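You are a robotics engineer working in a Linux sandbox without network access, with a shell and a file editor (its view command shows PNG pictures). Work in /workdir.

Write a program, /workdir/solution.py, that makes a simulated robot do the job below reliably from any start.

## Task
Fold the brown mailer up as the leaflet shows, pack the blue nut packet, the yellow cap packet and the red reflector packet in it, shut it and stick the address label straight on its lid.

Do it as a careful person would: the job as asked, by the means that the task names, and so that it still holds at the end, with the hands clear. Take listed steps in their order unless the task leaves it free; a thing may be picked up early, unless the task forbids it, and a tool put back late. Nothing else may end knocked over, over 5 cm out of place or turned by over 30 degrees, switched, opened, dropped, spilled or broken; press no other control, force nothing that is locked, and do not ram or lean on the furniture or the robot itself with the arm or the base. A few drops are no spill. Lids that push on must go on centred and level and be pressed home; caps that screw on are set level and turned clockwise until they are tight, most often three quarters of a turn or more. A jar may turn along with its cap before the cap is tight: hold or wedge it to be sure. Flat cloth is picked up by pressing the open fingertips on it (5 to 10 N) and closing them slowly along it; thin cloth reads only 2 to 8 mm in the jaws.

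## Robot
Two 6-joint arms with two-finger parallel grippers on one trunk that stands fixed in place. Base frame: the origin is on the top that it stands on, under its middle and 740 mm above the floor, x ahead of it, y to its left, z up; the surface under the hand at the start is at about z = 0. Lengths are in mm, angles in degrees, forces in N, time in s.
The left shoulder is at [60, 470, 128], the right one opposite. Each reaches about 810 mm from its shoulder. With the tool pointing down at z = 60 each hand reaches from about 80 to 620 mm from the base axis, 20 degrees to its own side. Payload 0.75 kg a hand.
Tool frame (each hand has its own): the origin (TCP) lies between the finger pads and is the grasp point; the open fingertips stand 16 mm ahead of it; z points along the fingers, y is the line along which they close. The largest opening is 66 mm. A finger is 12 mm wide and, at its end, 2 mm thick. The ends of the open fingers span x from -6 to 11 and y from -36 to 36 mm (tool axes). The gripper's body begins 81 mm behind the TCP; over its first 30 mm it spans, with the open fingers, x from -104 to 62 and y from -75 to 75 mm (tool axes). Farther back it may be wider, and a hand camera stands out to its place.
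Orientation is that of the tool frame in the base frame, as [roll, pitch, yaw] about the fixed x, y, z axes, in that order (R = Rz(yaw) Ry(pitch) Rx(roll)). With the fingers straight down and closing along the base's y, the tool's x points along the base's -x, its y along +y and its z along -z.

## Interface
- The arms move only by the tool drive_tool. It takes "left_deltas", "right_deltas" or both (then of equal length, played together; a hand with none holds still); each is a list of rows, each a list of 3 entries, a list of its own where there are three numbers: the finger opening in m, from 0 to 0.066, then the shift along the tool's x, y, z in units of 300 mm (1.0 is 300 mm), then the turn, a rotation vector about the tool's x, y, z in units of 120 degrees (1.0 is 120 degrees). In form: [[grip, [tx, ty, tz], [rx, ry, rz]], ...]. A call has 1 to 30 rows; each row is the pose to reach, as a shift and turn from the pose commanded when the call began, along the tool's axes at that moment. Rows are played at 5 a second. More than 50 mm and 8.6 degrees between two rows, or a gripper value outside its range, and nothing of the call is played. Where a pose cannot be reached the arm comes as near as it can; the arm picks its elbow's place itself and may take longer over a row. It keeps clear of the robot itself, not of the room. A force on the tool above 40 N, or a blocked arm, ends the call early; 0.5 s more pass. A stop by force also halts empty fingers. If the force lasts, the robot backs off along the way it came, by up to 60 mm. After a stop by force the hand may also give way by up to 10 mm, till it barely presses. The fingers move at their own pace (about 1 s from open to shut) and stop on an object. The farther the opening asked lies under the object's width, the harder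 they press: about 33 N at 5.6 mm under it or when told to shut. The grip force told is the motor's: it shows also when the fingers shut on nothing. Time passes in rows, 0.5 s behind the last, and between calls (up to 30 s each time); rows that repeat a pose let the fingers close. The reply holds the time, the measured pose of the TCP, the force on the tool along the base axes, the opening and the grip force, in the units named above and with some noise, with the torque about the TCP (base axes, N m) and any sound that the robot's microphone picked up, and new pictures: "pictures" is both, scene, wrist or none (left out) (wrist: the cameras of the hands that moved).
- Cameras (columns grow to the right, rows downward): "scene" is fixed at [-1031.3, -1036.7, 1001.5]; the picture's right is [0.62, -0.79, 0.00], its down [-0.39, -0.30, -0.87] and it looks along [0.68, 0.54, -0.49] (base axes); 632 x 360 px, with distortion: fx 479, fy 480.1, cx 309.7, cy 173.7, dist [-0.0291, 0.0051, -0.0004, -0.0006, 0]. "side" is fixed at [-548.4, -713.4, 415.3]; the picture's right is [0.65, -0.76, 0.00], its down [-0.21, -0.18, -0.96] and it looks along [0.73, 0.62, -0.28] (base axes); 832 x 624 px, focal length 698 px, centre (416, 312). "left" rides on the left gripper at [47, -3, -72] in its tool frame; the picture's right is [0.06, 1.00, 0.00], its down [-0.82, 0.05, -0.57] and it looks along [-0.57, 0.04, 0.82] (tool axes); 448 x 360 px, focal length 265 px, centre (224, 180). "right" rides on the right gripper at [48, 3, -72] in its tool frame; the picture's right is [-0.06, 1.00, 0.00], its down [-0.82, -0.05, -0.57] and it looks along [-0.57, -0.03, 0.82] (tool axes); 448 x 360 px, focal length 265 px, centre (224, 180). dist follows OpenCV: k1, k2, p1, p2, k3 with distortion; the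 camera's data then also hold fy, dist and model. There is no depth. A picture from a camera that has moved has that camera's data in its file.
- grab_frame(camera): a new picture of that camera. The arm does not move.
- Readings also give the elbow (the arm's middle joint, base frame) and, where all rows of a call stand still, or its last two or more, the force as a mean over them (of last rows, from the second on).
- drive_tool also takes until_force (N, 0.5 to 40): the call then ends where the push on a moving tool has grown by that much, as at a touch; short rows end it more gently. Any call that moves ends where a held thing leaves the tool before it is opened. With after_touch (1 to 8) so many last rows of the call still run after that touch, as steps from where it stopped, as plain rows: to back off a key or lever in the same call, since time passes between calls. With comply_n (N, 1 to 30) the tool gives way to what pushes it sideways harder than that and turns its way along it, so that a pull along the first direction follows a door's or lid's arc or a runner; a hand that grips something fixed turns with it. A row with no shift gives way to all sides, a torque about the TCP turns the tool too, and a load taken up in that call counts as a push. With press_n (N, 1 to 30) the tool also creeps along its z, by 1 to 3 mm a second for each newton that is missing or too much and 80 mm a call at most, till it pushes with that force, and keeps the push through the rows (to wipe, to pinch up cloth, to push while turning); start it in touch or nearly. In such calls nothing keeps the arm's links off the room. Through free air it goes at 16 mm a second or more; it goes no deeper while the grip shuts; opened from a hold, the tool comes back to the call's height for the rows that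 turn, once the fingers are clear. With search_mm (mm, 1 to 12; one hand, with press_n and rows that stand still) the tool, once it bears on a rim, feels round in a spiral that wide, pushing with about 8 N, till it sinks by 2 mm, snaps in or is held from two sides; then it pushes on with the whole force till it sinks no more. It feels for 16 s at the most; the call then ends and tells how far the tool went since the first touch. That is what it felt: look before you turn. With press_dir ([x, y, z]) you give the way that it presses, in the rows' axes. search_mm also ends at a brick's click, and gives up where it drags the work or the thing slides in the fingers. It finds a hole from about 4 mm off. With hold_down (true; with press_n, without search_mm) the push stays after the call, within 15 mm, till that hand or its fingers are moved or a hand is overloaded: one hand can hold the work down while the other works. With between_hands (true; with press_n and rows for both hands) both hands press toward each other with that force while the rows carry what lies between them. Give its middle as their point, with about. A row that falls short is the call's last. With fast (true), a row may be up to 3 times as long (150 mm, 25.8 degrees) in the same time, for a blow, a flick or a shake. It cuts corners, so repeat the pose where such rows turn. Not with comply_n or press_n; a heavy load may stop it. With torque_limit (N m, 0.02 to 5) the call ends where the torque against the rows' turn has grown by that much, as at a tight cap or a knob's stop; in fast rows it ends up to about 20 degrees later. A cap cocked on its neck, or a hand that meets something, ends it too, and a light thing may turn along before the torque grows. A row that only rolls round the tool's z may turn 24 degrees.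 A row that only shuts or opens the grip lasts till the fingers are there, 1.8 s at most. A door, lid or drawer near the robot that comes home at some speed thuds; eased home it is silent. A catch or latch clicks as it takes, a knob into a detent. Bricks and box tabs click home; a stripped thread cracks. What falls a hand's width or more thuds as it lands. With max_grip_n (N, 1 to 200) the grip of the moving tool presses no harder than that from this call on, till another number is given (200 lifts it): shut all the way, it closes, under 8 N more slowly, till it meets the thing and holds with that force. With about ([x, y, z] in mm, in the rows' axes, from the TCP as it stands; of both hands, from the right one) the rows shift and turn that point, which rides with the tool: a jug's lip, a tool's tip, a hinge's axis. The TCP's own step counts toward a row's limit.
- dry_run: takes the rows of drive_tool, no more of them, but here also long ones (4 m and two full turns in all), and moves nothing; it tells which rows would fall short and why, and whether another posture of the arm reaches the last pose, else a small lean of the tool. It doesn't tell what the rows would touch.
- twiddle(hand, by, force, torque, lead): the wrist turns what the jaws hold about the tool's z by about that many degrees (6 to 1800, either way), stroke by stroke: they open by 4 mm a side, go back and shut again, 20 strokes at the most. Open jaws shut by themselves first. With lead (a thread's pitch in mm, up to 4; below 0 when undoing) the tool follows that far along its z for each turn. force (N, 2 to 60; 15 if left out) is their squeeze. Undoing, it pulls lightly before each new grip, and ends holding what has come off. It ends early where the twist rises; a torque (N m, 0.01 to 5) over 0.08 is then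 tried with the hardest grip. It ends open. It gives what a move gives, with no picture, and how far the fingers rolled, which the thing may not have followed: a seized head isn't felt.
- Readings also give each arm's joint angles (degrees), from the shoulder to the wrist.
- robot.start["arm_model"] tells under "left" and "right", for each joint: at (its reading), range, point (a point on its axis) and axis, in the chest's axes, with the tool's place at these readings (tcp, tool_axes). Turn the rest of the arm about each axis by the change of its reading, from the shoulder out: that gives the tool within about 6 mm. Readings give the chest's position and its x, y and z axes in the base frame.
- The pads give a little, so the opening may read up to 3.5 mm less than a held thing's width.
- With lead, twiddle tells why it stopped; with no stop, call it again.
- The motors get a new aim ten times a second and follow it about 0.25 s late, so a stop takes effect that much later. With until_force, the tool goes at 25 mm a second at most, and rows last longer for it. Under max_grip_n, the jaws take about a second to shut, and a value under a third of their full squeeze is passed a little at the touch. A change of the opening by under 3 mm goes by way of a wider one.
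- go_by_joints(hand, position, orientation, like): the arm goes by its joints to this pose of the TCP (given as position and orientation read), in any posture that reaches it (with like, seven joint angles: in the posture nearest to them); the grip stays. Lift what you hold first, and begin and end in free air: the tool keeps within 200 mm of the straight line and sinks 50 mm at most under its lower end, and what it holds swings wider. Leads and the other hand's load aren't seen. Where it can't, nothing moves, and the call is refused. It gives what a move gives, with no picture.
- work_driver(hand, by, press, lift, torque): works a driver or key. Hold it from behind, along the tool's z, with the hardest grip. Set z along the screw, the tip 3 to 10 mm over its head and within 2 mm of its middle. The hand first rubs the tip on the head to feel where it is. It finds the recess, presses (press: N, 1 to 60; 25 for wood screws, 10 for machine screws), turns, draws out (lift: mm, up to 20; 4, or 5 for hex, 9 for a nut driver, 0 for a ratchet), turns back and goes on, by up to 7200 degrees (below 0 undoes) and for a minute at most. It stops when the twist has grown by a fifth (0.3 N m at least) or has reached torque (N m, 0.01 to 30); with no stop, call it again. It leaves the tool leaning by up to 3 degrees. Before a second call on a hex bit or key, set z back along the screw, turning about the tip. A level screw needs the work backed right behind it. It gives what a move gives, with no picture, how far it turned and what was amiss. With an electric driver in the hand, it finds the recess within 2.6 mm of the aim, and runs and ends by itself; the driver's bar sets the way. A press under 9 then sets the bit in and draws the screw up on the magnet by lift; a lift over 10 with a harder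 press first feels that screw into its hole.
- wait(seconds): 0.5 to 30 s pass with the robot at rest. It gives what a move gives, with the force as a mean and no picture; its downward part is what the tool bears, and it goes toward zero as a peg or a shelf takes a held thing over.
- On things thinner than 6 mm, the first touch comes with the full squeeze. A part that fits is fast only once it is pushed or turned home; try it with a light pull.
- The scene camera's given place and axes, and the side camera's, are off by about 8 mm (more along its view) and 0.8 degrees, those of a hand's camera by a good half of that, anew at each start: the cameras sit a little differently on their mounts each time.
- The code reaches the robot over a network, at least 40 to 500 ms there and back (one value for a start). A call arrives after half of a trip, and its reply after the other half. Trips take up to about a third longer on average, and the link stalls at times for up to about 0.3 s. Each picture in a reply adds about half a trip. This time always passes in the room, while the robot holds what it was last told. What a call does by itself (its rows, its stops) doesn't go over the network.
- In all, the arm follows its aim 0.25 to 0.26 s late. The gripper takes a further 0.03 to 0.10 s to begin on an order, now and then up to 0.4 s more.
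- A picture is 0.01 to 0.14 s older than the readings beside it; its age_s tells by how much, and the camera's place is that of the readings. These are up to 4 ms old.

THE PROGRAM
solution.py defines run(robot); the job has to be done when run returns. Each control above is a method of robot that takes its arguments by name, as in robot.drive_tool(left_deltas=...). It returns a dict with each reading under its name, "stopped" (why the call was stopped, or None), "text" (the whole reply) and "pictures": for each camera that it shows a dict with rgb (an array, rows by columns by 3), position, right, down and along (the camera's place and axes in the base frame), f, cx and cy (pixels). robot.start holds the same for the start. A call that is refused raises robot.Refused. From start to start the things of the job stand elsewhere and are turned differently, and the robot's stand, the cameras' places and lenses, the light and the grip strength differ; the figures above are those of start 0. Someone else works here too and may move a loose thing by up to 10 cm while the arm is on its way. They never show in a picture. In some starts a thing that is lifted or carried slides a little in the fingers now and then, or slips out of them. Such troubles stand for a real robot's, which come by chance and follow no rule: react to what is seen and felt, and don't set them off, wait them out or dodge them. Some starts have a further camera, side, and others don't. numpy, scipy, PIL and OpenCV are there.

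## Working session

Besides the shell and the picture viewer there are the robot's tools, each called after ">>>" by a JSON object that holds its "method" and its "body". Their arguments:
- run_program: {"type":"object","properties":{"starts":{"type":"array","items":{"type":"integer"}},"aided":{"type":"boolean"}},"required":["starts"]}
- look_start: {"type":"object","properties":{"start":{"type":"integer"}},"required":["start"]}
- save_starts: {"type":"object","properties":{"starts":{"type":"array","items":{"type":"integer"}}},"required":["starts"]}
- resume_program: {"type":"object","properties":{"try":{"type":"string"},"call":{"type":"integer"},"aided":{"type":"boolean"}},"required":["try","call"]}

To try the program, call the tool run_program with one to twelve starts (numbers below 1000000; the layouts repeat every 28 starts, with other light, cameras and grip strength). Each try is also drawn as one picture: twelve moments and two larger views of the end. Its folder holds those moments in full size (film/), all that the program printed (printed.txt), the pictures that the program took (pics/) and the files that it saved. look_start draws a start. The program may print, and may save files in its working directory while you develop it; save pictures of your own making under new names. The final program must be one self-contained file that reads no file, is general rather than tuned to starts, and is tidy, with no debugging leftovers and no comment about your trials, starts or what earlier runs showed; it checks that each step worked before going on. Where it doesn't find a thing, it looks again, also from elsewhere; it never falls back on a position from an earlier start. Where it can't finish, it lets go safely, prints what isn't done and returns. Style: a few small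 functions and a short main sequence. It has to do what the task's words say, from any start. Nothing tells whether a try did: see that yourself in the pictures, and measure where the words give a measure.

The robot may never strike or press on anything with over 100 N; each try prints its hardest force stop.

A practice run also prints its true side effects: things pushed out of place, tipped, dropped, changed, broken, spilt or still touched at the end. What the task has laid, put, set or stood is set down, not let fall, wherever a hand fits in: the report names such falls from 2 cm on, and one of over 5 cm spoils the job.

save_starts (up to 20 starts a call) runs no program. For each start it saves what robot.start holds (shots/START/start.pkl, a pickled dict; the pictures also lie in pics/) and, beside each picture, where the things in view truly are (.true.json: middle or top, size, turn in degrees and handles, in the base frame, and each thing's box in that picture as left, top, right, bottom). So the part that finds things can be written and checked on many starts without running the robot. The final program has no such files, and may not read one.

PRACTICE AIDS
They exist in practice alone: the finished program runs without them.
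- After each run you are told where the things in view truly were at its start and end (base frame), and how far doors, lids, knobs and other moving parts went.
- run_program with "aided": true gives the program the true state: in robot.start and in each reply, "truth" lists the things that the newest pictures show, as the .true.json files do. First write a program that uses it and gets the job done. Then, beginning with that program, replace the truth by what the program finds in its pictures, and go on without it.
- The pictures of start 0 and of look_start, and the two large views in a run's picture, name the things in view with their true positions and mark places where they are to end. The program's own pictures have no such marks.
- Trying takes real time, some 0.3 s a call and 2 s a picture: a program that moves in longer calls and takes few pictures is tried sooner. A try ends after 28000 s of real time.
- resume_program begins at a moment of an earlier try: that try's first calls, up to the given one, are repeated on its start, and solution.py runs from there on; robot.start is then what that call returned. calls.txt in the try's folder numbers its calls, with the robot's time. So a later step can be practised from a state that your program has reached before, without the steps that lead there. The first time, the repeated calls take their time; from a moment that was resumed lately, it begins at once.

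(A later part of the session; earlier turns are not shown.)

```bash
cd /workdir; cat dev/geo.py dev/box.py dev/see.py
```

```text
import re
from typing import NamedTuple

import cv2
import numpy as np
from scipy.optimize import least_squares
from scipy.spatial.transform import Rotation

# ---------------------------------------------------------------- geometry (mm, degrees)

AXES = {'x': (1., 0., 0.), 'y': (0., 1., 0.), 'z': (0., 0., 1.)}


def unit(v):
    v = np.asarray(v, float)
    return v / np.linalg.norm(v)


def turn(axis, degrees, about=(0, 0, 0)):
    """The 4x4 transform that turns about an axis through a point."""
    T = np.eye(4)
    T[:3, :3] = cv2.Rodrigues(unit(AXES[axis] if isinstance(axis, str) else axis) * np.radians(degrees))[0]
    T[:3, 3] = about - T[:3, :3] @ about
    return T


def shift(x, y, z):
    T = np.eye(4)
    T[:3, 3] = x, y, z
    return T


def twist(v):
    """The transform of three shifts and a rotation vector."""
    T = shift(*v[:3])
    T[:3, :3] = cv2.Rodrigues(np.radians(v[3:6]))[0]
    return T


def untwist(T):
    return np.r_[T[:3, 3], np.degrees(Rotation.from_matrix(T[:3, :3]).as_rotvec())]


def inv(T):
    return np.linalg.inv(T)


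def apply(T, points):
    return np.asarray(points, float) @ T[:3, :3].T + T[:3, 3]


def planar(x, y, yaw):
    return shift(x, y, 0) @ turn('z', yaw)


def blend(A, B, share):
    T = A @ twist(np.r_[0, 0, 0, untwist(inv(A) @ B)[3:] * share])
    T[:3, 3] = A[:3, 3] + (B[:3, 3] - A[:3, 3]) * share
    return T


# ---------------------------------------------------------------- the arms

SHOULDER = {'left': (60, 470, 127.9), 'right': (60, -470, 127.9)}
UPPER_ARM, ELBOW_OFFSET, FOREARM, HAND = 300., 59.55, 300., 199.75
JOINT_LOW = np.array([-175, -104, 2, -175, -105, -175])
JOINT_HIGH = np.array([175, 70, 178, 175, 126, 175])


def links(side, q):
    """The frames of the six joints and, last, of the tool."""
    steps = (shift(*SHOULDER[side]) @ turn('z', q[0]), turn('y', q[1]),
             shift(ELBOW_OFFSET, 0, UPPER_ARM) @ turn('y', q[2]), turn('z', q[3]),
             shift(0, 0, FOREARM) @ turn('y', q[4]), turn('z', q[5]), shift(0, 0, HAND))
    frames = [steps[0]]
    for step in steps[1:]:
        frames.append(frames[-1] @ step)
    return frames


def forward(side, q):
    return links(side, q)[-1]


def joints_for(side, T, near=None):
    """The joint angles that put the tool at T, or None where it is out of reach."""
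    w = T[:3, 3] - HAND * T[:3, 2] - SHOULDER[side]
    upper, dist = np.hypot(UPPER_ARM, ELBOW_OFFSET), np.linalg.norm(w)
    cos = (dist ** 2 - upper ** 2 - FOREARM ** 2) / (2 * upper * FOREARM)
    if abs(cos) >= 1:
        return None
    bend, slant = np.arccos(cos), np.arctan2(ELBOW_OFFSET, UPPER_ARM)
    lean = np.arctan2(np.hypot(w[0], w[1]), w[2]) - np.arctan2(FOREARM * np.sin(bend), upper + FOREARM * cos)
    q = np.degrees([np.arctan2(w[1], w[0]), lean - slant, bend + slant])
    M = (turn('z', q[0]) @ turn('y', q[1] + q[2]))[:3, :3].T @ T[:3, :3]
    a, b, c = np.degrees([np.arctan2(M[1, 2], M[0, 2]), np.arccos(np.clip(M[2, 2], -1, 1)),
                          np.arctan2(M[2, 1], -M[2, 0])])
    options = [np.r_[q, a, b, c], np.r_[q, a % 360 - 180, -b, c % 360 - 180]]
    q = options[0] if near is None else min(options, key=lambda o: np.abs(o - near).sum())
    return q if np.all(q > JOINT_LOW) and np.all(q < JOINT_HIGH) else None


def read_joints(reply, side):
    q = np.delete(reply[side + '_joint angles'], 2)
    return q * (-1, 1, 1, -1, 1, -1) if side == 'left' else q


def read_pose(reply, side):
    T = shift(*reply[side + '_position'])
    T[:3, :3] = Rotation.from_euler('xyz', reply[side + '_orientation'], degrees=True).as_matrix()
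    return T


def camera_pose(picture):
    T = shift(*picture['position'])
    T[:3, :3] = Rotation.from_matrix(np.array([picture['right'], picture['down'], picture['along']]).T).as_matrix()
    return T

# ---------------------------------------------------------------- the mailer
# Its frame lies on the table under the middle of the base; x runs to the lid, y to the left.

CARD = 3.


def mirrored(half):
    return half + [(x, -y) for x, y in reversed(half)]


def build_panels():
    """name: (parent, a point of its crease, the crease's axis, outline on the flat blank)."""
    ear = [(58.5, 94.7), (58.5, 143), (62, 147), (97, 147), (110.5, 123), (112.5, 94.7)]
    notch = [(-115.5, 10), (-111, 9), (-107, 5.5), (-105.5, 0.1)]
    panels = {
        'base': (None, None, None, mirrored([(-56.5, 98), (56.5, 98)])),
        'front': ('base', (-56.5, 0), (0, 1, 0), mirrored(notch[::-1] + [(-115.5, 94.7), (-56.5, 94.7)])),
        'back': ('base', (56.5, 0), (0, -1, 0), mirrored([(56.5, 94.7), (115.5, 94.7)])),
        'lid': ('back', (115.5, 0), (0, -1, 0), mirrored([(115.5, 87), (225, 87)])),
        'tuck': ('lid', (225, 0), (0, -1, 0), mirrored([(225, 83), (257, 83), (267, 80.3), (274.3, 73), (277, 63)]))}
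    for s, sign in (('left', 1), ('right', -1)):
        for name, parent, crease, outline in (
                ('front_ear', 'front', 94.7, [(-x, y) for x, y in ear[::-1]]),
                ('back_ear', 'back', 94.7, ear),
                ('wing', 'lid', 87, [(116.5, 87), (120, 103), (130, 116), (145, 128), (165, 137), (200, 137), (218, 87)]),
                ('outer', 'base', 98, [(-56.5, 98), (-56.5, 157), (56.5, 157), (56.5, 98)]),
                ('top', s + '_outer', 157, [(-53, 157), (-53, 163.7), (53, 163.7), (53, 157)]),
                ('inner', s + '_top', 163.7, [(-53, 163.7), (-49.5, 221), (49.5, 221), (53, 163.7)])):
            panels[s + '_' + name] = (parent, (0, sign * crease), (sign, 0, 0), [(x, sign * y) for x, y in outline[::sign]])
    return panels


PANELS = build_panels()


def panel_frames(angles):
    """For each panel, the transform from the flat blank to its folded place."""
    frames = {'base': np.eye(4)}
    for name, (parent, point, axis, _) in PANELS.items():
        if parent:
            frames[name] = frames[parent] @ turn(axis, angles.get(name, 0), np.r_[point, CARD / 2])
    return frames



class Box:
    """Where the mailer is thought to lie (x, y, turn), its creases' angles, and how unsure those are."""

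    def __init__(self):
        self.place, self.angles = np.zeros(3), {name: 0. for name in PANELS if name != 'base'}
        self.unsure, self.locked = {}, set()

    @property
    def pose(self):
        return planar(*self.place)

    def frame(self, panel, **angles):
        return self.pose @ panel_frames({**self.angles, **angles})[panel]

    def way(self, x, y, z):
        """A direction given in the mailer's axes."""
        return apply(turn('z', self.place[2]), (x, y, z))

    def expect(self, unsure, **angles):
        self.angles.update(angles)
        self.unsure.update(dict.fromkeys(angles, unsure))


# ---------------------------------------------------------------- seeing

class View:
    """A picture, and the joints of the arm that carries its camera."""

    def __init__(self, picture, arm=None):
        rgb, self.f, self.centre = picture['rgb'], picture['f'], np.array([picture['cx'], picture['cy']]) - .5
        if picture.get('dist') is not None:
            lens, plain = (np.array([[self.f, 0, self.centre[0]], [0, fy, self.centre[1]], [0, 0, 1]])
                           for fy in (picture.get('fy', self.f), self.f))
            rgb = cv2.undistort(np.ascontiguousarray(rgb), lens, np.array(picture['dist'], float), None, plain)
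        self.arm, self.given, self.size = arm, camera_pose(picture), np.array(rgb.shape[1::-1])
        self.q, self.gap = (arm.q, arm.gap) if arm else (None, None)
        self.colour = cv2.GaussianBlur(rgb.astype(np.float32), (0, 0), .7) + 4
        self.warm = np.log(self.colour[..., 0] / self.colour[..., 2])
        self.light = self.colour.mean(2) / np.percentile(self.colour.mean(2), 95)
        self.card = np.where((self.warm > .26) & (self.light > .15), 1, np.where(self.light > .4, -1, 0)).astype(np.float32)

    @property
    def pose(self):
        return forward(self.arm.side, self.q + self.arm.offsets) @ self.arm.camera if self.arm else self.given

    def project(self, points):
        """Pixels of points given in the camera's frame."""
        return points[..., :2] / np.maximum(points[..., 2:], 1.) * self.f + self.centre

    def pixels(self, points):
        return self.project(apply(inv(self.pose), points))

    def on_level(self, pixels, z):
        """The points at height z that these pixels show."""
        T, xy = self.pose, (np.asarray(pixels, float) - self.centre) / self.f
        rays = np.c_[xy, np.ones(len(xy))] @ T[:3, :3].T
        return T[:3, 3] + rays * (z - T[2, 3]) / np.minimum(rays[:, 2:], -1e-3)


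def sample(image, pixels, outside=np.nan):
    p = pixels.reshape(-1, pixels.shape[-2], 2).astype(np.float32)
    return cv2.remap(image, p[..., 0], p[..., 1], cv2.INTER_LINEAR, borderMode=cv2.BORDER_CONSTANT,
                     borderValue=outside).reshape(pixels.shape[:-1])


def across(directions):
    return directions[:, ::-1] * (-1, 1) / np.maximum(np.linalg.norm(directions, axis=1, keepdims=True), 1e-9)


def find_falls(image, light, pixels, normals, reach, least):
    """How far along each normal the image falls by least or more, toward something that is not dark; else NaN."""
    if not len(pixels):
        return np.zeros(0)
    along = np.arange(-reach - 3, reach + 3.1, .5)
    line = pixels[:, None] + normals[:, None] * along[:, None]
    values = sample(image, line)
    real = (values[:, :-12] - values[:, 12:] > least) & (sample(light, line)[:, 12:] > .33)
    steep = np.nan_to_num(np.where(real, values[:, 4:-8] - values[:, 8:-4], 0))
    best = (steep * (1 - .5 * (along[6:-6] / reach) ** 2)).argmax(1).clip(1, steep.shape[1] - 2)
    a, b, c = (steep[np.arange(len(best)), best + k] for k in (-1, 0, 1))
    found = along[6:-6][best] + (.25 * (a - c) / np.minimum(a - 2 * b + c, -1e-6)).clip(-.5, .5)
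    return np.where(b > least / 3, found, np.nan)


def fit(knobs, observe, reaches):
    """Turns the knobs (holder, key, spread) till the model's edges lie on those in the pictures.

    observe(reach) looks for edges within that many pixels and gives a function for their distances from the model.
    Returns how unsure each knob remains."""
    def distances(values):
        for (holder, key, _), value in zip(knobs, values):
            holder[key] = value
        return misfit()
    prior, spread = np.array([(holder[key], sigma) for holder, key, sigma in knobs]).T
    x = prior.copy()
    for reach in reaches:
        misfit = observe(reach)
        r, step = distances(x), np.zeros(len(x))
        J = np.array([distances(x + nudge) - r for nudge in np.eye(len(x)) * .01]).T / .01
        for scale in np.array([1, .5, .3, .2, .2]) * reach:
            weighted = J.T / (1 + ((r + J @ step) / scale) ** 2) / (2 + reach / 2) ** 2
            H = weighted @ J + np.diag(spread ** -2.)
            step = -np.linalg.solve(H, weighted @ r + (x - prior) / spread ** 2)
        x += step
        distances(x)
    return np.sqrt(np.diag(np.linalg.inv(H)))


def rim_points():
    """Points along both faces' edges of every panel: the panel's number, the point, and the edge's direction."""
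    rows = []
    for number, (*_, outline) in enumerate(PANELS.values()):
        for a, b in zip(np.array(outline, float), np.roll(outline, -1, 0)):
            shares = np.linspace(0, 1, int(np.linalg.norm(b - a) / 4) + 2)[:-1]
            rows += [(number, *(a + (b - a) * t), z, *unit(b - a), 0, t > 0) for t in shares for z in (0, CARD)]
    rows = np.array(rows)
    return rows[:, 0].astype(int), rows[:, 1:4], rows[:, 4:7], rows[:, 7] > 0


RIM_PANEL, RIM, RIM_ALONG, RIM_STRAIGHT = rim_points()


def folded(box, points=RIM):
    frames = box.pose @ np.array(list(panel_frames(box.angles).values()))
    return np.einsum('nij,nj->ni', frames[RIM_PANEL, :3, :3], points) + frames[RIM_PANEL, :3, 3]


def silhouette(view, rim, scale):
    """The mask that the mailer covers in a view, from its rim points."""
    seen = apply(inv(view.pose), rim)
    pixels = (((view.project(seen) + .5) * scale - .5) * 8).clip(-1e5, 1e5).astype(np.int32)
    mask = np.zeros((view.size[::-1] * scale).astype(int), np.uint8)
    for number in range(len(PANELS)):
        points = pixels[(RIM_PANEL == number) & (seen[:, 2] > 20)]
        if len(points) > 2:
            cv2.fillConvexPoly(mask, cv2.convexHull(points), 1, shift=3)
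    return mask


def outline(view, box):
    """The rim points that lie on the mailer's silhouette in a view, their pixels and their outward normals."""
    rim = folded(box)
    mask, pixels = silhouette(view, rim, 3), view.pixels(rim)
    normals = across(view.pixels(folded(box, RIM + RIM_ALONG)) - pixels)
    covered = sample(mask, (pixels[:, None] + normals[:, None] * np.array([-4, -.8, .8, 4])[:, None]) * 3 + 1, 1)
    outward = covered[:, 1].astype(int) - covered[:, 2]
    inside = ((pixels > 5) & (pixels < view.size - 6)).all(1) & (apply(inv(view.pose), rim)[:, 2] > 20)
    index = np.flatnonzero(RIM_STRAIGHT & inside & (outward != 0) & (np.where(outward > 0, covered[:, 3], covered[:, 0]) == 0))
    return index, pixels[index], normals[index] * outward[index, None]


def card_edges(box, views, reach):
    matches = []
    for view in views:
        index, pixels, normals = outline(view, box)
        found = find_falls(view.warm, view.light, pixels, normals, reach, .22)
        ok = ~np.isnan(found)
        matches.append((view, index[ok], normals[ok], ((pixels * normals).sum(1) + found)[ok]))

    def misfit():
        rim = folded(box)
        return np.concatenate([(view.pixels(rim[index]) * normals).sum(1) - at for view, index, normals, at in matches])
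    return misfit


def finger_rim(gap):
    """Points on the fingers' edges that the hand's camera sees against the room, and their directions (tool frame)."""
    edges = (((5.8, 0, 16.4), (-4.8, 0, 0)), ((9.1, 2.3, 13.4), (9.3, 2.9, -32)), ((-2.9, .3, 12.3), (-16.6, 4.6, -46)))
    rows = np.array([(np.add(start, (0, gap / 2, 0)) + t * np.array(way), way) for start, way in edges for t in np.linspace(0, 1, 12)])
    rows = np.concatenate([rows, rows * (1, -1, 1)])
    return rows[:, 0], rows[:, 1]


def finger_edges(views, reach):
    matches = []
    for view in views:
        points, ways = finger_rim(view.gap)
        middles = np.sign(points[:, 1:2]) * (0, view.gap / 2 + 4, 0)
        pixels, ahead, middles = (view.project(apply(inv(view.arm.camera), p)) for p in (points, points + ways * .01, middles))
        normals = across(ahead - pixels)
        normals *= np.sign(((pixels - middles) * normals).sum(1, keepdims=True))
        found = find_falls(-view.light, view.light, pixels, normals, reach, .15)
        ok = ~np.isnan(found)
        matches.append((view, points[ok], normals[ok], ((pixels * normals).sum(1) + found)[ok]))
    return lambda: np.concatenate([(view.project(apply(inv(view.arm.camera), points)) * normals).sum(1) - at
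                                   for view, points, normals, at in matches])


def knobs_of(values, spreads):
    return [(values, i, spread) for i, spread in enumerate(spreads)]


def calibrate(arms, box, views):
    """Finds the arms' joint offsets and their cameras' seats from pictures of the fingers and of the flat blank."""
    def observe(reach):
        card, fingers = card_edges(box, views, reach), finger_edges(views, 3)
        return lambda: np.r_[card(), fingers() * (2 + reach / 2) / 3]
    seats = [knob for arm in arms for knob in knobs_of(arm.seat, (4, 4, 4, .5, .5, .5))]
    joints = [knob for arm in arms for knob in knobs_of(arm.offsets, (.6, .6, .6, 2, 2, 2))]
    fit(seats, lambda reach: finger_edges(views, reach), (30, 15, 6, 3))
    for arm in arms:
        arm.seat[3:] = 0
    fit(seats + joints + knobs_of(box.place, (20, 20, 2)), observe, (40, 30, 20, 12, 6, 3, 3))


def likely_places(box, views, reach, turn_reach):
    """The places nearby at which the box covers the most card and the least background, the best first."""
    rim = apply(inv(box.pose), folded(box))
    middles = np.array([rim[RIM_PANEL == number].mean(0) for number in range(len(PANELS))])
    body = (.75 * rim + .25 * middles[RIM_PANEL])[::13]
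    shifts = np.mgrid[-reach:reach:35j, -reach:reach:35j].reshape(2, -1).T + box.place[:2]
    turns = box.place[2] + np.linspace(-turn_reach, turn_reach, 45)
    scores = np.zeros((len(turns), len(shifts)))
    for view in views:
        card = cv2.GaussianBlur(np.minimum(view.card, .4), (0, 0), 2)
        for row, yaw in zip(scores, turns):
            row += sample(card, view.pixels(apply(turn('z', yaw), body) + np.c_[shifts, 0 * shifts[:, 0]][:, None]), 0).mean(1)
    best = scores.max(1)
    peaks = [i for i in np.argsort(-best) if best[i] == best[max(i - 2, 0):i + 3].max()]
    return [np.r_[shifts[scores[i].argmax()], turns[i]] for i in peaks[:6]]


def search(box, views, reach, turn_reach):
    """Puts the box at the place nearby that the pictures bear out best."""
    tried = []
    for box.place[:] in likely_places(box, views, reach, turn_reach):
        fit(knobs_of(box.place, (15, 15, 8)), lambda r: card_edges(box, views, r), (16, 10, 6, 3))
        hits, share = support(box, views)
        tried.append((hits * share, share, *box.place))
    _, share, *box.place[:] = max(tried)
    return share


def support(box, views):
    """Of the silhouette's points that nothing dark hides: how many the pictures bear out, and what share that is."""
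    hits = shown = 0
    for view in views:
        _, pixels, normals = outline(view, box)
        if len(pixels):
            hit = ~np.isnan(find_falls(view.warm, view.light, pixels, normals, 2, .22))
            clear = sample(np.abs(view.card), pixels[:, None] + normals[:, None] * np.array([[-3], [3]]), 0).min(1) > .9
            hits, shown = hits + hit.sum(), shown + (hit | clear).sum()
    return hits, hits / max(shown, 1)


def track(box, views):
    """Fits the mailer's place and its bent creases to the pictures. Tells whether they bear it out."""
    bent = [(box.angles, name, spread) for name, spread in box.unsure.items()]
    unsure = fit(knobs_of(box.place, (8, 8, 3)) + bent, lambda reach: card_edges(box, views, reach), (20, 12, 7, 4, 3))
    hits, share = support(box, views)
    if hits < 40 or share < .8:
        return False
    box.unsure.update(zip(box.unsure, np.maximum(unsure[3:], 3)))
    return True


def scan(box, views, name):
    """Gives a crease that angle at which the mailer covers the most card and the least background."""
    expected, scores = box.angles[name], {}
    for box.angles[name] in [expected, *range(0, 111, 6)]:
        rim = folded(box)
        cover = sum((silhouette(view, rim, 1) * view.card).sum() for view in views)
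        scores[box.angles[name]] = cover - 8 * abs(box.angles[name] - expected)
    box.angles[name] = float(max(scores, key=scores.get))
```

```bash
cd /workdir; cat dev/arm.py dev/hands.py
```

```text
# ---------------------------------------------------------------- moving the arms

SIDES = ('left', 'right')
DOWN = np.diag([-1., 1., -1., 1.])
TIP = np.array([3.4, 0, 16.3])          # the middle of the shut fingertips, in the tool frame
OPEN = 66.
JOINT_AXES = (2, 1, 1, 2, 1, 2)
STIFFNESS = np.array([200., 340, 320, 60, 120, 40])     # N m a radian


class Trouble(Exception):
    """A step has not worked."""


class Stopped(Trouble):
    """The robot has ended a move early."""


def droop_and_drag(side, q):
    """How far each joint sags under the arm's weight, and how far friction lets it trail its command."""
    frames = links(side, q)
    out = frames[0][:3, 0]
    weights = ((7.8, frames[1], (20, 0, 200)), (3.1, frames[2], (0, 0, 100)), (4., frames[3], (0, 0, 250)),
               (10., frames[5], (-18, 0, 93)))
    shoulder, elbow = (sum(w * (apply(F, c) - frames[j][:3, 3]) @ out for w, F, c in weights[j - 1:]) / 1000
                       for j in (1, 2))
    return np.array([0, .09 * shoulder, .11 * elbow, 0, 0, 0]), np.array([.18, .1 + .063 * abs(shoulder), .47, .2, .26, .2])


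class Aim(NamedTuple):
    """What a hand is to do: its true pose, its opening and the force (N, base axes) that its fingertips exert."""
    pose: np.ndarray
    grip: float
    push: np.ndarray


class Arm:
    """One arm. Its poses are where the tool truly is: the readings, corrected by the joints' offsets."""

    def __init__(self, side, reply):
        self.side, self.offsets, self.seat, self.bearing = side, np.zeros(6), np.zeros(6), 0.
        self.mount = inv(read_pose(reply, side)) @ camera_pose(reply['pictures'][side])
        self.read(reply)
        self.command, self.way = read_pose(reply, side), np.zeros(6)
        self.aim = Aim(self.pose, min(self.gap, OPEN), np.zeros(3))

    def read(self, reply):
        q = read_joints(reply, self.side)
        fine = joints_for(self.side, read_pose(reply, self.side), q)
        self.q = fine if fine is not None and np.abs(fine - q).max() < .5 else q
        self.gap, self.force = reply[self.side + '_finger_gap'], np.array(reply[self.side + '_contact_force'])

    @property
    def pose(self):
        return forward(self.side, self.q + self.offsets)

    @property
    def camera(self):
        """The hand's camera in the tool frame."""
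        return self.mount @ twist(self.seat)

    @property
    def goal(self):
        return self.aim.pose

    def joints(self, aim, near):
        """The joint readings that reach a pose, with what the joints yield under the push added."""
        q = joints_for(self.side, aim.pose, near)
        if q is None:
            raise Trouble(f'the {self.side} hand cannot reach {aim.pose[:3, 3].round()}')
        tip = apply(aim.pose, TIP + (0, self.bearing, 0))
        torques = [np.cross(tip - F[:3, 3], aim.push) @ F[:3, k] for F, k in zip(links(self.side, q), JOINT_AXES)]
        return q - self.offsets + np.degrees(np.array(torques) / 1000 / STIFFNESS)

    def commands(self, aims):
        """For each aim, the command that brings the soft arm there, and the way its joints last moved."""
        q, way, out = self.joints(self.aim, self.q), self.way, []
        for aim in aims:
            last, q = q, self.joints(aim, q)
            way = np.clip(way + (q - last) / .2, -1, 1)
            droop, drag = droop_and_drag(self.side, q)
            out.append((forward(self.side, q - droop + drag * way), way))
        return out

    def learn(self, share):
        """In free air: take what is left between aim and reading into the idea of the command."""
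        droop, drag = droop_and_drag(self.side, self.q)
        self.command = blend(self.command, forward(self.side, self.q - droop + drag * self.way), share)

    def halt(self, reply, aims):
        """After a stop, the command is the measured pose."""
        row = re.search(r'row (\d+)', reply['stopped'])
        grip = aims[min(int(row.group(1)), len(aims)) - 1 if row else -1].grip
        self.command, self.way, self.aim = read_pose(reply, self.side), np.zeros(6), Aim(self.pose, grip, np.zeros(3))

    def track(self, path, grip=None, push=None, mm=30, degrees=6):
        """Rows along a path of poses; a pose may come as (pose, push) or (pose, push, grip)."""
        start, rows = self.aim._replace(grip=self.aim.grip if grip is None else grip), []
        for point in path:
            T, force, gap = (*point, None)[:3] if isinstance(point, tuple) else (point, push, None)
            end = Aim(T, start.grip if gap is None else gap, start.push if force is None else np.array(force, float))
            way = untwist(inv(start.pose) @ T)
            n = int(np.ceil(max(1, np.linalg.norm(way[:3]) / mm, np.linalg.norm(way[3:]) / degrees,
                                np.linalg.norm(end.push - start.push) / 4)))
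            rows += [Aim(blend(start.pose, T, i / n), end.grip, start.push + (end.push - start.push) * i / n)
                     for i in range(1, n + 1)]
            start = end
        return rows


class Rig:
    """Both arms, and the calls that move them."""

    def __init__(self, robot):
        self.robot, self.clicks = robot, 0
        self.arms = self.left, self.right = [Arm(side, robot.start) for side in SIDES]

    def other(self, arm):
        return self.arms[arm is self.left]

    def take(self, reply):
        self.clicks += str(reply.get('heard')).count('click')
        for arm in self.arms:
            arm.read(reply)
        return reply

    def views(self, *arms):
        """New pictures from these arms' cameras."""
        pictures = self.play({arm: [arm.aim] for arm in arms}, 'wrist')['pictures']
        return [View(pictures[arm.side], arm) for arm in arms]

    def scene(self):
        return View(self.robot.grab_frame(camera='scene')['pictures']['scene'])

    def play(self, tracks, pictures='none', **options):
        """Plays {arm: aims}, a row for each aim."""
        count = max(map(len, tracks.values()))
        for first in range(0, count, 30):
            rows, plans = {}, {}
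            for arm, track in tracks.items():
                aims = (track + track[-1:] * count)[first:min(first + 30, count)]
                plans[arm] = aims, arm.commands(aims)
                moves = [untwist(inv(arm.command) @ C) for C, _ in plans[arm][1]]
                rows[arm.side + '_deltas'] = [[aim.grip / 1000, (m[:3] / 300).tolist(), (m[3:] / 120).tolist()]
                                              for aim, m in zip(aims, moves)]
            reply = self.take(self.robot.drive_tool(pictures=pictures, **rows, **options))
            for arm, (aims, commands) in plans.items():
                if reply['stopped']:
                    arm.halt(reply, aims)
                else:
                    arm.aim, (arm.command, arm.way) = aims[-1], commands[-1]
            if reply['stopped']:
                raise Stopped(reply['stopped'])
        return reply

    def move(self, paths, grip=None, push=None, mm=30, degrees=6, free=False, **options):
        """Moves {arm: path}; the hands start together. With free, they end in free air."""
        self.play({arm: arm.track(path, grip, push, mm, degrees) for arm, path in paths.items()}, **options)
        for arm in paths if free else ():
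            arm.learn(.5)

    def go(self, arm, *path, **options):
        self.move({arm: path or [arm.goal]}, **options)

    def grip(self, arm, gap, rows=5, **options):
        self.go(arm, *[arm.goal] * rows, grip=gap, **options)


# ---------------------------------------------------------------- ways to use a hand

UP = np.array([0, 0, 1.])
CLEAR = 260.            # above the open lid
SIGN = {'left': 1, 'right': -1}


def hand(point, heading, tilt, finger=0., roll=0):
    """Tool pose: the tip of a finger (y offset) at point; the fingers lean toward heading and close along it."""
    return shift(*point) @ turn('z', heading - 90) @ turn('x', tilt) @ turn('z', roll) @ DOWN @ shift(*-(TIP + (0, finger, 0)))


def aimed(tip, axis, bracket, finger=0.):
    """Tool pose: a fingertip at tip, the wrist in the direction axis from it, the camera on the side opposite bracket."""
    z = -unit(axis)
    y = unit(np.cross(bracket, z))
    T = shift(*tip)
    T[:3, :3] = np.c_[np.cross(y, z), y, z]
    return T @ shift(*-(TIP + (0, finger, 0)))


def looking(arm, eye, target, heading):
    """Tool pose: the camera at eye, with target above the fingers in its picture; they lie toward heading."""
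    z = unit(np.subtract(target, eye))
    x = unit(np.cross(turn('z', heading)[:3, 0], z))
    T = shift(*eye)
    T[:3, :3] = np.c_[x, np.cross(z, x), z]
    return T @ turn('x', -10) @ inv(arm.camera)


def back(T, mm):
    return T @ shift(0, 0, -mm)


def above(T, z):
    return shift(0, 0, z - T[2, 3]) @ T


def apart(A, B):
    return np.linalg.norm(A[:3, 3] - B[:3, 3])


def steps(a, b, step):
    return np.linspace(a, b, int(np.ceil(abs(b - a) / step)) + 1)


def swing(arm, A, B):
    """The poses from A to B with all joints turning evenly."""
    a, b = joints_for(arm.side, A, arm.q), joints_for(arm.side, B)
    if a is None or b is None:
        raise Trouble(f'the {arm.side} hand cannot reach {B[:3, 3].round()}')
    return [forward(arm.side, q) for q in np.linspace(a, b, int(np.abs(b - a).max() / 6) + 2)[1:]]


def aloft(arm, T, z):
    """T raised to the height z, and drawn toward the shoulder as far as the arm's reach demands."""
    T = above(T, max(T[2, 3], z))
    x, y, rise = apply(T, (0, 0, -HAND)) - SHOULDER[arm.side]
    keep = min(1., np.sqrt(max(590 ** 2 - rise ** 2, 0)) / np.hypot(x, y))
    return shift(x * (keep - 1), y * (keep - 1), 0) @ T


def travel(rig, arm, *path, over=120., grip=None):
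    """Up to the height over, across, and down to the path's first pose."""
    A, B = (aloft(arm, T, over) for T in (arm.goal, path[0]))
    rig.go(arm, A, *swing(arm, A, B), *path, free=True, grip=grip, mm=38, degrees=6.5)


def bear(rig, arm, newtons, tries=3):
    """Trims the downward push till the hand feels that force."""
    for _ in range(tries):
        if abs(newtons - arm.force[2]) < 3:
            return
        rig.go(arm, push=np.r_[arm.aim.push[:2], max(arm.aim.push[2] - (newtons - arm.force[2]) * .8, -newtons - 15)])


def press(rig, arm, T, newtons, over=120.):
    """Sets the shut fingertips down at T."""
    travel(rig, arm, shift(0, 0, 25) @ T, over=over, grip=0)
    rig.go(arm, shift(0, 0, 7) @ T, mm=10, free=True)
    rig.go(arm, T, (T, -.7 * newtons * UP), mm=4)
    bear(rig, arm, newtons)


def let_up(rig, arm, mm=40):
    rig.go(arm, (arm.goal, 0 * UP), shift(0, 0, 5) @ arm.goal, shift(0, 0, mm) @ arm.goal)


def release(rig, arm, mm=50, gap=30):
    rig.go(arm, (arm.goal, 0 * UP), *[(arm.goal, None, gap)] * 3, back(arm.goal, mm), max_grip_n=200)


# ---------------------------------------------------------------- keeping an eye on the mailer

def look(rig, box, *arms):
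    """Updates the mailer's place and angles from these arms' cameras. Tells whether the pictures bear it out."""
    views = rig.views(*arms or rig.arms)
    before = box.place.copy(), dict(box.angles)
    if track(box, views):
        return True
    for lost in (False, True):
        box.place[:], box.angles = before[0], dict(before[1])
        if lost:
            search(box, views, 140, 44)
        for name in box.unsure:
            scan(box, views, name)
        if track(box, views):
            return True
    box.place[:], box.angles = before
    return False


def watch(rig, box, arm, place=None, shifted=(0, 0, 0)):
    """Takes a free hand out of the way, to where its camera sees the mailer (at a place where it is going to be)."""
    s, target = SIGN[arm.side], apply(planar(*(box.place if place is None else place)), (25, 0, 55))
    eye = np.array([200 if s < 0 else 235, np.clip(target[1] + 245 * s, -230, 400), 335]) + shifted
    T = looking(arm, eye, target, np.degrees(np.arctan2(*(target - eye)[1::-1])))
    if apart(T, arm.goal) > 25 or arm.aim.grip < OPEN:
        travel(rig, arm, T, over=CLEAR if box.angles['back'] > 20 else 150)
        rig.grip(arm, OPEN, 4 if arm.gap < OPEN - 5 else 1)


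def inspect(rig, box, *arms):
    """Looks at the mailer with these free hands, from elsewhere too if need be."""
    for shifted in ((0, 0, 0), (60, 0, 15), (-35, 0, 30)):
        for arm in arms or rig.arms:
            watch(rig, box, arm, shifted=shifted)
        if look(rig, box, *arms):
            return
    raise Trouble('the mailer is not where or as it should be')


def approach(rig, box, arm, pose, **options):
    """Goes to a pose in the mailer's frame, and again while the mailer turns out to lie elsewhere."""
    for _ in range(4):
        travel(rig, arm, box.pose @ pose, **options)
        if not look(rig, box):
            inspect(rig, box)
        if apart(box.pose @ pose, arm.goal) < 10:
            return
    raise Trouble('the mailer does not stay in place')


def pinch(rig, box, arm, pose, gap, run=45, over=CLEAR, check=True):
    """Pinches card at a pose in the mailer's frame, and gives that pose back."""
    if check:
        approach(rig, box, arm, back(pose, run), grip=gap, over=over)
    else:
        travel(rig, arm, box.pose @ back(pose, run), grip=gap, over=over)
    rig.go(arm, box.pose @ back(pose, run - 8), box.pose @ pose, mm=12)
    rig.grip(arm, 0, 6 if gap > 50 else 5)
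    if arm.gap < .7:
        raise Trouble('the fingers shut on nothing')
    return pose


def slide(rig, box, arm, held, place):
    """Slides the mailer by the wall that the hand holds, and holds it down. Gives the hand's pose in its frame."""
    other = rig.other(arm)
    watch(rig, box, other, place)
    rig.go(arm, (arm.goal, 0 * UP), planar(*place) @ held, mm=10, degrees=2)
    rig.go(arm, push=-10 * UP)
    box.place[:] = place
    inspect(rig, box, other)
    return inv(box.pose) @ arm.goal
```

```bash
cd /workdir; cat dev/fold.py dev/main.py
```

```text
# ---------------------------------------------------------------- folding

SURVEY = {'left': ((270, 100, 250, 60), (170, 340, 330, 90), (260, 380, 240, 15), (160, 350, 340, 165), (175, 160, 250, -165)),
          'right': ((310, -130, 240, 75), (180, -90, 330, 165), (260, -20, 270, 110), (215, 50, 320, -45))}


def survey(rig, box):
    """Finds the flat blank, and learns from it where the hands truly are."""
    box.place[:] = 150, 100, 0
    seen = search(box, [rig.scene()], 250, 180) > .7
    if not seen:
        box.place[:] = 150, 100, 0
    for arm in rig.arms:
        watch(rig, box, arm)
    if not seen and search(box, rig.views(rig.left), 250, 180) < .7:
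        raise Trouble('the flat mailer is not to be seen')
    views = []
    for arm in rig.arms:
        for *eye, heading in SURVEY[arm.side]:
            travel(rig, arm, looking(arm, eye, apply(box.pose, (60, 0, 0)), heading), grip=OPEN, over=0)
            views += rig.views(arm)
        watch(rig, box, arm)
        rig.grip(arm, 12)
        views += rig.views(arm)
        rig.grip(arm, OPEN)
    calibrate(rig.arms, box, views)
    for arm in rig.arms:
        arm.aim = arm.aim._replace(pose=arm.pose)
    if support(box, views)[1] < .85:
        raise Trouble('the pictures of the flat mailer do not agree')


def lever(rig, arm, crease, length, s, top):
    """One finger presses beside a flat flap's crease, the other takes its edge, and the hand rolls."""
    def span(tilt, gap, z=2.5):
        return crease @ hand((-3.5, 0, z), 180, tilt, finger=s * gap / 2, roll=90 - 90 * s)
    gap, tilt = length + 3, 2.8
    rig.go(arm, span(tilt, length + 7, 14), span(tilt, length + 7, 8), mm=12, free=True)
    arm.bearing = 20 * s
    rig.go(arm, span(tilt, length + 7), (span(tilt, length + 7), -16 * UP), mm=3)
    bear(rig, arm, 22)
    try:
        rig.go(arm, *[span(tilt, gap)] * 6, grip=length - 14, max_grip_n=8)
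        bear(rig, arm, 22)
        for goal in (-10, -22, -35, -top):
            if arm.gap < length - 4:
                break
            tilt = goal
            rig.go(arm, span(tilt, gap), degrees=2)
            bear(rig, arm, 22, 1)
        rig.go(arm, (span(tilt / 2, gap), -10 * UP), degrees=3)
    except Stopped:
        pass
    rig.go(arm, (span(tilt / 2, OPEN, 9), 0 * UP), *[span(tilt / 2, OPEN, 9)] * 2, span(tilt / 2, OPEN, 50), grip=OPEN, max_grip_n=200)
    arm.bearing = 0
    return tilt


def prise(rig, box, name, crease, length, s, top):
    """Breaks a flat flap's crease, so that its edge stands off the table."""
    for _ in range(5):
        if box.angles[name] > 11:
            return
        approach(rig, box, rig.left, crease @ hand((-3.5, 0, 22), 180, 2.8, finger=s * (length + 7) / 2, roll=90 - 90 * s),
                 grip=length + 7, over=40 if apart(rig.left.goal, box.pose @ crease) < 90 else 120)
        tilt = lever(rig, rig.left, box.pose @ crease, length, s, top)
        box.expect(10, **{name: max(-tilt * .48, 0)})
        if not look(rig, box):
            inspect(rig, box)
    if box.angles[name] <= 11:
        raise Trouble(f'the {name} flap would not lift')


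def in_plane(point, inward, s):
    """The tool in a flat panel's plane, its fingertips at point."""
    return hand((*point, CARD / 2), inward, 90, roll=90 - 90 * s)


def local(box, panel, **angles):
    return inv(box.pose) @ box.frame(panel, **angles)


def front_wall(rig, box):
    """Lifts the front wall, draws the blank into the clear by it, and folds it far over: it springs back."""
    arm, grasp = rig.left, in_plane((-95, 45), 0, 1)

    def at(angle):
        return box.frame('front', front=angle) @ grasp
    prise(rig, box, 'front', planar(-56.5, 45, 180), 59, 1, 38)
    first = max(box.angles['front'], 36)
    pinch(rig, box, arm, local(box, 'front', front=first) @ grasp, 44, 30, 90, check=False)
    start = at(first + 6)
    box.place[:] = 70, 195, 15
    rig.go(arm, start, at(first + 6), mm=8, degrees=2)
    box.expect(5, front=first + 4)
    if look(rig, box, rig.right):
        grasp = inv(box.frame('front', front=first + 6)) @ arm.goal
    rig.go(arm, *[at(a) for a in steps(first + 6, 125, 5)], push=-2 * UP)
    rig.go(arm, (at(135), -6 * UP), (at(140), -12 * UP), *[(at(144), -18 * UP)] * 3, degrees=3)
    box.expect(8, front=79)
    rig.go(arm, (at(130), 0 * UP), *[at(a) for a in steps(130, 79, 6)])
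    release(rig, arm, 40, 25)


def back_wall(rig, box):
    """Draws the tuck flap over the base, which folds the back wall, while the other hand holds the blank down."""
    arm, grasp = rig.left, in_plane((255, 20), 180, -1)

    def at(back, lid, tuck):
        return box.frame('tuck', back=back, lid=lid, tuck=tuck) @ grasp
    if box.angles['back'] < 10:
        prise(rig, box, 'tuck', planar(225, 0, 0), 52, -1, 45)
    press(rig, rig.right, box.pose @ hand((0, -172, CARD), 90, 33), 25)
    first = box.angles['back']
    lift = [at(a, np.interp(a, (0, 30), (0, 12)), np.interp(a, (0, 40, 110, 140), (50, 30, 10, 5))) for a in steps(first, 144, 4)]
    pinch(rig, box, arm, inv(box.pose) @ lift[0], 52, 30, 90 + 2 * first, check=False)
    box.expect(8, back=76, lid=2, tuck=20)
    rig.go(arm, *lift, *[lift[-1]] * 2, mm=15)
    rig.go(arm, *[at(a, np.interp(a, (78, 144), (2, 12)), np.interp(a, (78, 144), (20, 5))) for a in steps(144, 78, 5)])
    release(rig, arm, 35, 25)
    let_up(rig, rig.right, 120)


def grab_front(rig, box, check=True):
    pose = local(box, 'front') @ in_plane((-89, 72), -20, 1)
    return pinch(rig, box, rig.left, pose, 36, check=check)


def grab_side(rig, box, arm, x=-15, lean=0., check=True):
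    """Pinches the finished side wall on the hand's own side."""
    pose = aimed((x, SIGN[arm.side] * 94.6, 32 + 25 * lean), (-lean, 0, 1), (-1, 0, 0))
    return pinch(rig, box, arm, pose, 34, 50, 130, check)


# For each small flap the strokes that fold it: (its angle, the hand's lean outward, its lean inward, its roll).
STROKES = {
    'right_back_ear': [[(0, .9, -.1, -14), (30, .9, 0, -14), (60, .9, .28, -14), (90, .75, .55, -14), (166, .5, .8, -14)]],
    'right_front_ear': [[(0, .35, 0, 0), (60, .5, .17, 0), (164, .5, .42, 0)]],
    'left_back_ear': [[(0, 1, -.35, 20), (75, 1.1, .35, -25)], [(22, .25, .9, 100), (168, .3, .9, 100)]],
    'left_front_ear': [[(0, .3, 0, -50), (80, .4, -.12, -70), (120, .4, -.05, -80), (160, .3, .2, -90)]],
    'left_wing': [[(48, .6, .2, 0), (85, .55, .5, 0), (170, .6, 1.25, 65)]],
    'right_wing': [[(48, .6, .2, 10), (85, .6, .5, 20), (170, .8, 1.25, 75)]]}


def sprung(angle):
    """Where a flap comes to rest that was folded to this angle."""
    return max(.545 * (angle - 8), 0)


def stroke_pose(box, flap, stroke, angle, off=3.):
    parent, crease, _, _ = PANELS[flap]
    W, (along, r) = box.frame(parent), {'front': (-78.5, 40), 'back': (78.5, 40), 'lid': (162, 37)}[parent]
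    out, up, inward = W[:3, 1] * np.sign(crease[1]), W[:3, 0] * np.sign(along), W[:3, 2]
    angles, *columns = np.array(stroke).T
    lean_out, lean_in, roll = (np.interp(angle, angles, c) for c in columns)
    a, roll = np.radians([angle, roll])
    tip = (apply(W, (along, crease[1], CARD / 2)) + out * (r * np.cos(a) + off * np.sin(a))
           + inward * (r * np.sin(a) - off * np.cos(a)))
    return aimed(tip, up + out * lean_out + inward * lean_in, inward * np.sin(roll) - out * np.cos(roll))


def fold_flap(rig, box, arm, flap):
    """Pushes an ear or a wing round with the fingertips, so far that it springs back to square."""
    for stroke in STROKES[flap][-1 if box.angles[flap] > 30 else 0:]:
        def at(angle, off=3.):
            return stroke_pose(box, flap, stroke, angle, off)
        first, top = stroke[0][0], stroke[-1][0]
        outside = back(at(first, 24), 50) if first else shift(*box.way(0, SIGN[arm.side] * 40, 30)) @ at(0, 28)
        travel(rig, arm, outside, grip=0, over=85)
        rig.go(arm, at(first, 24 - first / 2), free=True)
        box.expect(12, **{flap: sprung(top)})
        rig.go(arm, *[at(a) for a in steps(first, top, 6)], mm=8)
        rig.go(arm, *[at(a) for a in steps(top, sprung(top) - 18, 10)], back(at(sprung(top) - 18, 8), 50), mm=12)


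def ears(rig, box, arm):
    holder = rig.other(arm)
    if arm is rig.right:
        slide(rig, box, holder, grab_front(rig, box), (215, 168, 0))
    else:
        slide(rig, box, holder, grab_side(rig, box, holder), (228, 48, 0))
    for wall in ('back', 'front'):
        if box.angles[f'{arm.side}_{wall}_ear'] < 72:
            fold_flap(rig, box, arm, f'{arm.side}_{wall}_ear')
    release(rig, holder)


def side_hand(box, s, tip, tilt, finger, roll=0):
    """The hand over a side wall, closing across it; finger: how far outward of its middle the fingertip at tip is."""
    return aimed(tip, UP + box.way(0, s, 0) * np.tan(np.radians(tilt)), (box.pose @ turn('z', roll))[:3, 0] * -1, finger * -s)


def rolling(box, s, angle, tilt=35., finger=33., roll=0):
    """The hand whose fingertip pushes the side flap, for the sum of the flap's three angles."""
    outer, over = min(angle, 90), max(angle - 90, 0)
    side, top = SIDES[s < 0], min(over / 2, 66)
    F = box.frame(side + '_inner', **{side + '_outer': outer, side + '_top': top, side + '_inner': over - top})
    return side_hand(box, s, apply(F, (-15, s * np.interp(angle, (90, 170, 270), (200, 207, 190)), -1)), tilt, finger, roll)


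def raise_side(rig, box, arm, held):
    """The holder tips the mailer, so that a finger gets under the side flap and stands it up."""
    holder, s = rig.other(arm), SIGN[arm.side]
    edge, roll = (221, 0) if s < 0 else (-100, 25)

    def tipped(share):
        return box.pose @ turn('x', s * share * np.degrees(np.arcsin(68 / (221 + abs(edge)))), (0, edge, 0))

    def at(angle):
        return rolling(box, s, angle, roll=np.interp(angle, (35, 92), (roll, 0)))
    aside, hook = shift(*box.way(0, 34, 0)), side_hand(box, s, apply(tipped(1), (-15, s * 199, -26)), 35, 33, roll)
    rig.go(holder, (holder.goal, 0 * UP), (aside if s < 0 else np.eye(4)) @ tipped(1) @ held, degrees=1.5, mm=6)
    travel(rig, arm, hook if s < 0 else aside @ hook, grip=OPEN, over=160)
    rig.move({holder: [tipped(1) @ held], arm: [hook]}, mm=8)
    shares = np.linspace(.1, 1, 10)
    rig.move({holder: [tipped(1 - t) @ held for t in shares], arm: [blend(hook, at(35), t) for t in shares]})
    rig.go(holder, push=-8 * UP)
    box.expect(15, **{arm.side + '_outer': 40})
    rig.go(arm, *[at(a) for a in steps(35, 92, 5)], mm=10)


def astride_side(box, s, tilt, gap):
    return side_hand(box, s, apply(box.pose, (-15, s * 99.5, 33)), tilt, gap / 2)


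def roll_over(rig, box, arm):
    """Rolls the standing flap over the ears, changing fingers on the way, and squeezes it into a double wall."""
    s = SIGN[arm.side]
    box.expect(15, **{arm.side + '_outer': 58, arm.side + '_top': 55, arm.side + '_inner': 42})
    rig.go(arm, *[rolling(box, s, a, np.interp(a, (90, 150), (35, 40))) for a in steps(92, 150, 5)], mm=10)
    rig.go(arm, *[(rolling(box, s, 150, 40, g / 2), None, g) for g in steps(OPEN, 0, 9)])
    rig.go(arm, rolling(box, s, 150, 18, 0), *[(rolling(box, s, 150, 18, -g / 2), None, g) for g in steps(0, OPEN, 9)])
    rig.go(arm, *[rolling(box, s, a, np.interp(a, (150, 215), (18, 0)), -33) for a in steps(150, 245, 5)], mm=10)
    rig.go(arm, *[(blend(arm.goal, astride_side(box, s, -6, 18), i / 6), None, OPEN - 8 * i) for i in range(1, 7)])
    rig.go(arm, *[astride_side(box, s, -6, 16)] * 4, grip=0, max_grip_n=14)


def seat(rig, box, arm, clicks):
    """Works the squeezed wall till its tabs click into the base, and presses it home."""
    s = SIGN[arm.side]
    for lean in (9, 13, 16):
        if rig.clicks >= clicks + 2:
            break
        for tilt in (2, lean, 0):
            rig.go(arm, astride_side(box, s, tilt, arm.gap), degrees=3)
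        if rig.clicks < clicks + 2:
            T = arm.goal
            rig.go(arm, (T, -24 * UP), T @ turn('y', -8 * s, TIP), T @ turn('y', 3 * s, TIP), T, (T, 0 * UP), degrees=3)
        if arm.gap < 10:
            break
    T, y = arm.goal, apply(inv(box.pose) @ arm.pose, TIP)[1]
    rig.go(arm, T, T, max_grip_n=7)
    rig.go(arm, *[(T, -10 * UP, 16)] * 3, (T, 0 * UP, 24), back(T, 50), max_grip_n=200)
    T = side_hand(box, s, apply(box.pose, (-15, y - s * 1.5, 63)), 0, 0)
    rig.go(arm, *[shift(0, 0, 12) @ T] * 3, grip=0, free=True)
    rig.go(arm, T, (T, -22 * UP), T, mm=3)
    let_up(rig, arm)
    if rig.clicks >= clicks + 2:
        box.locked.add(arm.side)
        box.expect(3, front=91, back=85, **{arm.side + '_' + name: angle for name, angle in
                                             (('front_ear', 90), ('back_ear', 90), ('outer', 90), ('top', 83), ('inner', 97))})


def right_wall(rig, box):
    """The roll only goes home over upright ears, so the left hand stands up the back wall, then the front wall."""
    holder, arm, clicks = *rig.arms, rig.clicks
    held = local(box, 'back', back=72) @ aimed((103, 76, CARD / 2), (.42, 1, 0), (1, 0, 0))
    pinch(rig, box, holder, held, 56, 80)
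    raise_side(rig, box, arm, held)
    rig.go(holder, box.pose @ turn('y', -19, (56.5, 0, 1.5)) @ held, degrees=3)
    roll_over(rig, box, arm)
    release(rig, holder, 80)
    box.expect(5, back=85)
    held = grab_front(rig, box, check=False)
    rig.go(holder, (holder.goal, -6 * UP), box.pose @ turn('y', 91 - box.angles['front'], (-56.5, 0, 1.5)) @ held, degrees=2)
    seat(rig, box, arm, clicks)
    release(rig, holder)


def left_wall(rig, box):
    arm, holder, clicks = *rig.arms, rig.clicks
    raise_side(rig, box, arm, slide(rig, box, holder, grab_side(rig, box, holder), (240, 58, 8)))
    roll_over(rig, box, arm)
    seat(rig, box, arm, clicks)
    if 'left' in box.locked:
        rig.go(arm, shift(-30, 60, 0) @ arm.goal)
        slide(rig, box, holder, inv(box.pose) @ holder.goal, (228, 48, 0))
    release(rig, holder)


def wing(rig, box, arm):
    """Breaks a wing's crease in a pinch (a push would bend the lid instead), then pushes it round."""
    holder, s, flap = rig.other(arm), SIGN[arm.side], arm.side + '_wing'

    def at(angle):
        return local(box, flap, **{flap: angle}) @ aimed((187, s * 117, CARD / 2), (1, s * .55, 0), (0, -s, 0))
    grab_side(rig, box, holder, *((-24, .4) if s > 0 else ()))
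    rig.go(holder, push=-10 * UP)
    inspect(rig, box, arm)
    if box.angles[flap] < 50:
        first = box.angles[flap]
        pinch(rig, box, arm, at(first), 30, 50, 230, check=False)
        box.expect(12, **{flap: sprung(110)})
        rig.go(arm, *[box.pose @ at(a) for a in (*steps(first, 110, 5), *steps(110, 61, 6))])
        release(rig, arm, 45, 20)
        rig.go(arm, shift(*box.way(0, s * 40, 0)) @ arm.goal)
    fold_flap(rig, box, arm, flap)
    rig.go(arm, shift(*box.way(-30, s * 40, 0)) @ arm.goal)
    release(rig, holder)
    rig.go(holder, shift(*box.way(-30, -s * 60, 0)) @ holder.goal)


def tuck(rig, box):
    """Bends the tuck flap, and by it the lid, so that the lid leans over the box."""
    arm, holder = rig.arms

    def at(lid, angle):
        return box.frame('tuck', lid=lid, tuck=angle) @ in_plane((250, 35), 210, -1)
    grab_side(rig, box, holder, -24, .4)
    rig.go(holder, push=-10 * UP)
    inspect(rig, box, arm)
    lid, first = box.angles['lid'], box.angles['tuck']
    pinch(rig, box, arm, inv(box.pose) @ at(lid, first), 44, 55, check=False)
    box.expect(10, tuck=54)
    rig.go(arm, *[at(lid, a) for a in (*steps(first, 105, 5), *steps(105, 45, 6))])
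    release(rig, holder)
    rig.go(holder, shift(*box.way(-30, -60, 0)) @ holder.goal)
    watch(rig, box, holder)
    box.expect(10, lid=26)
    rig.go(arm, *[(at(a, 45), -7 * UP) for a in steps(lid, 55, 2.5)])
    rig.go(arm, *[(at(a, 56), 0 * UP) for a in steps(50, 33, 4)])
    release(rig, arm, 95, 24)


def shut(rig, box):
    """With the right hand behind the box, one finger steers the tuck flap in, and the other presses the lid down."""
    arm, stop = rig.arms

    def astride(tip, finger, gap):
        return aimed(tip, box.way(-.27, 0, 1), box.way(0, -1, 0), finger * gap / 2)

    def closing(a):
        share = np.interp(a, (lid, level - 38), (0, 1))
        tip = apply(box.frame('tuck', lid=a, tuck=angle + (120 - angle) * share), (261, 0, 0))
        return astride(tip, -1, 44), box.way(6, 0, -2) * share
    lid, angle, level = box.angles['lid'], box.angles['tuck'], 180 - box.angles['back']
    behind = box.pose @ aimed((60, 0, 45), (.75, -.6, 1), (0, 1, 0))
    travel(rig, stop, shift(*box.way(20, -20, 50)) @ behind, grip=0, over=250)
    rig.go(stop, shift(*box.way(10, 0, 0)) @ behind, behind, mm=15)
    travel(rig, arm, shift(0, 0, 30) @ closing(lid)[0], grip=44, over=230)
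    rig.go(arm, closing(lid)[0], mm=10)
    box.expect(15, lid=45, tuck=50)
    path = [closing(a) for a in steps(lid, level - 38, 2)]
    rig.move({arm: path, stop: [(behind, box.way(-3, 0, 0) * t) for t in np.linspace(0, 1, len(path))]})
    rig.go(arm, *[closing(a) for a in steps(level - 38, level - 21, 2)])
    rear = apply(arm.goal, TIP + (0, 22, 0))
    rig.move({arm: [(astride(rear, 1, g), -2 * UP, g) for g in steps(44, OPEN, 4)], stop: [(behind, 0 * UP)]})
    spot = apply(inv(box.frame('lid', lid=level - 21)), rear) * (1, 1, 0)
    rig.go(arm, *[astride(apply(box.frame('lid', lid=a), spot), 1, OPEN) for a in steps(level - 21, level, 2)])
    rig.go(arm, push=-10 * UP)
    box.expect(15, lid=92, tuck=86, back=88)
    let_up(rig, arm, 90)
    rig.go(stop, shift(*box.way(20, -20, 120)) @ stop.goal)


# ---------------------------------------------------------------- the job

def withdraw(rig):
    """Lets go of the mailer after a step that failed."""
    for arm in rig.arms:
        arm.bearing = 0
        if arm.goal[2, 3] < 215:
            try:
                release(rig, arm, 45, min(max(arm.gap + 20, 30), OPEN))
            except Trouble as trouble:
                print(trouble)


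def plan(rig, box):
    """The steps: what each is called, what does it, and what shows that it is done."""
    left, right = rig.arms

    def bent(angle, *names):
        return lambda: all(box.angles[name] > angle for name in names)
    return (
        ('front wall', lambda: front_wall(rig, box), bent(68, 'front')),
        ('back wall', lambda: back_wall(rig, box), bent(64, 'back')),
        ('right ears', lambda: ears(rig, box, right), bent(72, 'right_back_ear', 'right_front_ear')),
        ('right wall', lambda: right_wall(rig, box), lambda: 'right' in box.locked),
        ('left ears', lambda: ears(rig, box, left), bent(72, 'left_back_ear', 'left_front_ear')),
        ('left wall', lambda: left_wall(rig, box), lambda: 'left' in box.locked),
        ('right wing', lambda: wing(rig, box, right), bent(78, 'right_wing')),
        ('left wing', lambda: wing(rig, box, left), bent(78, 'left_wing')),
        ('tuck flap', lambda: tuck(rig, box), lambda: box.angles['tuck'] > 44 and box.angles['lid'] > 15),
        ('lid', lambda: shut(rig, box), bent(82, 'lid')))


def attempt(rig, box, name, do, done):
    for _ in range(TRIES):
        try:
            do()
        except Trouble as trouble:
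            print(f'{name}: {trouble}')
            withdraw(rig)
        inspect(rig, box)
        if done():
            return True
    return False
TRIES = 2
```

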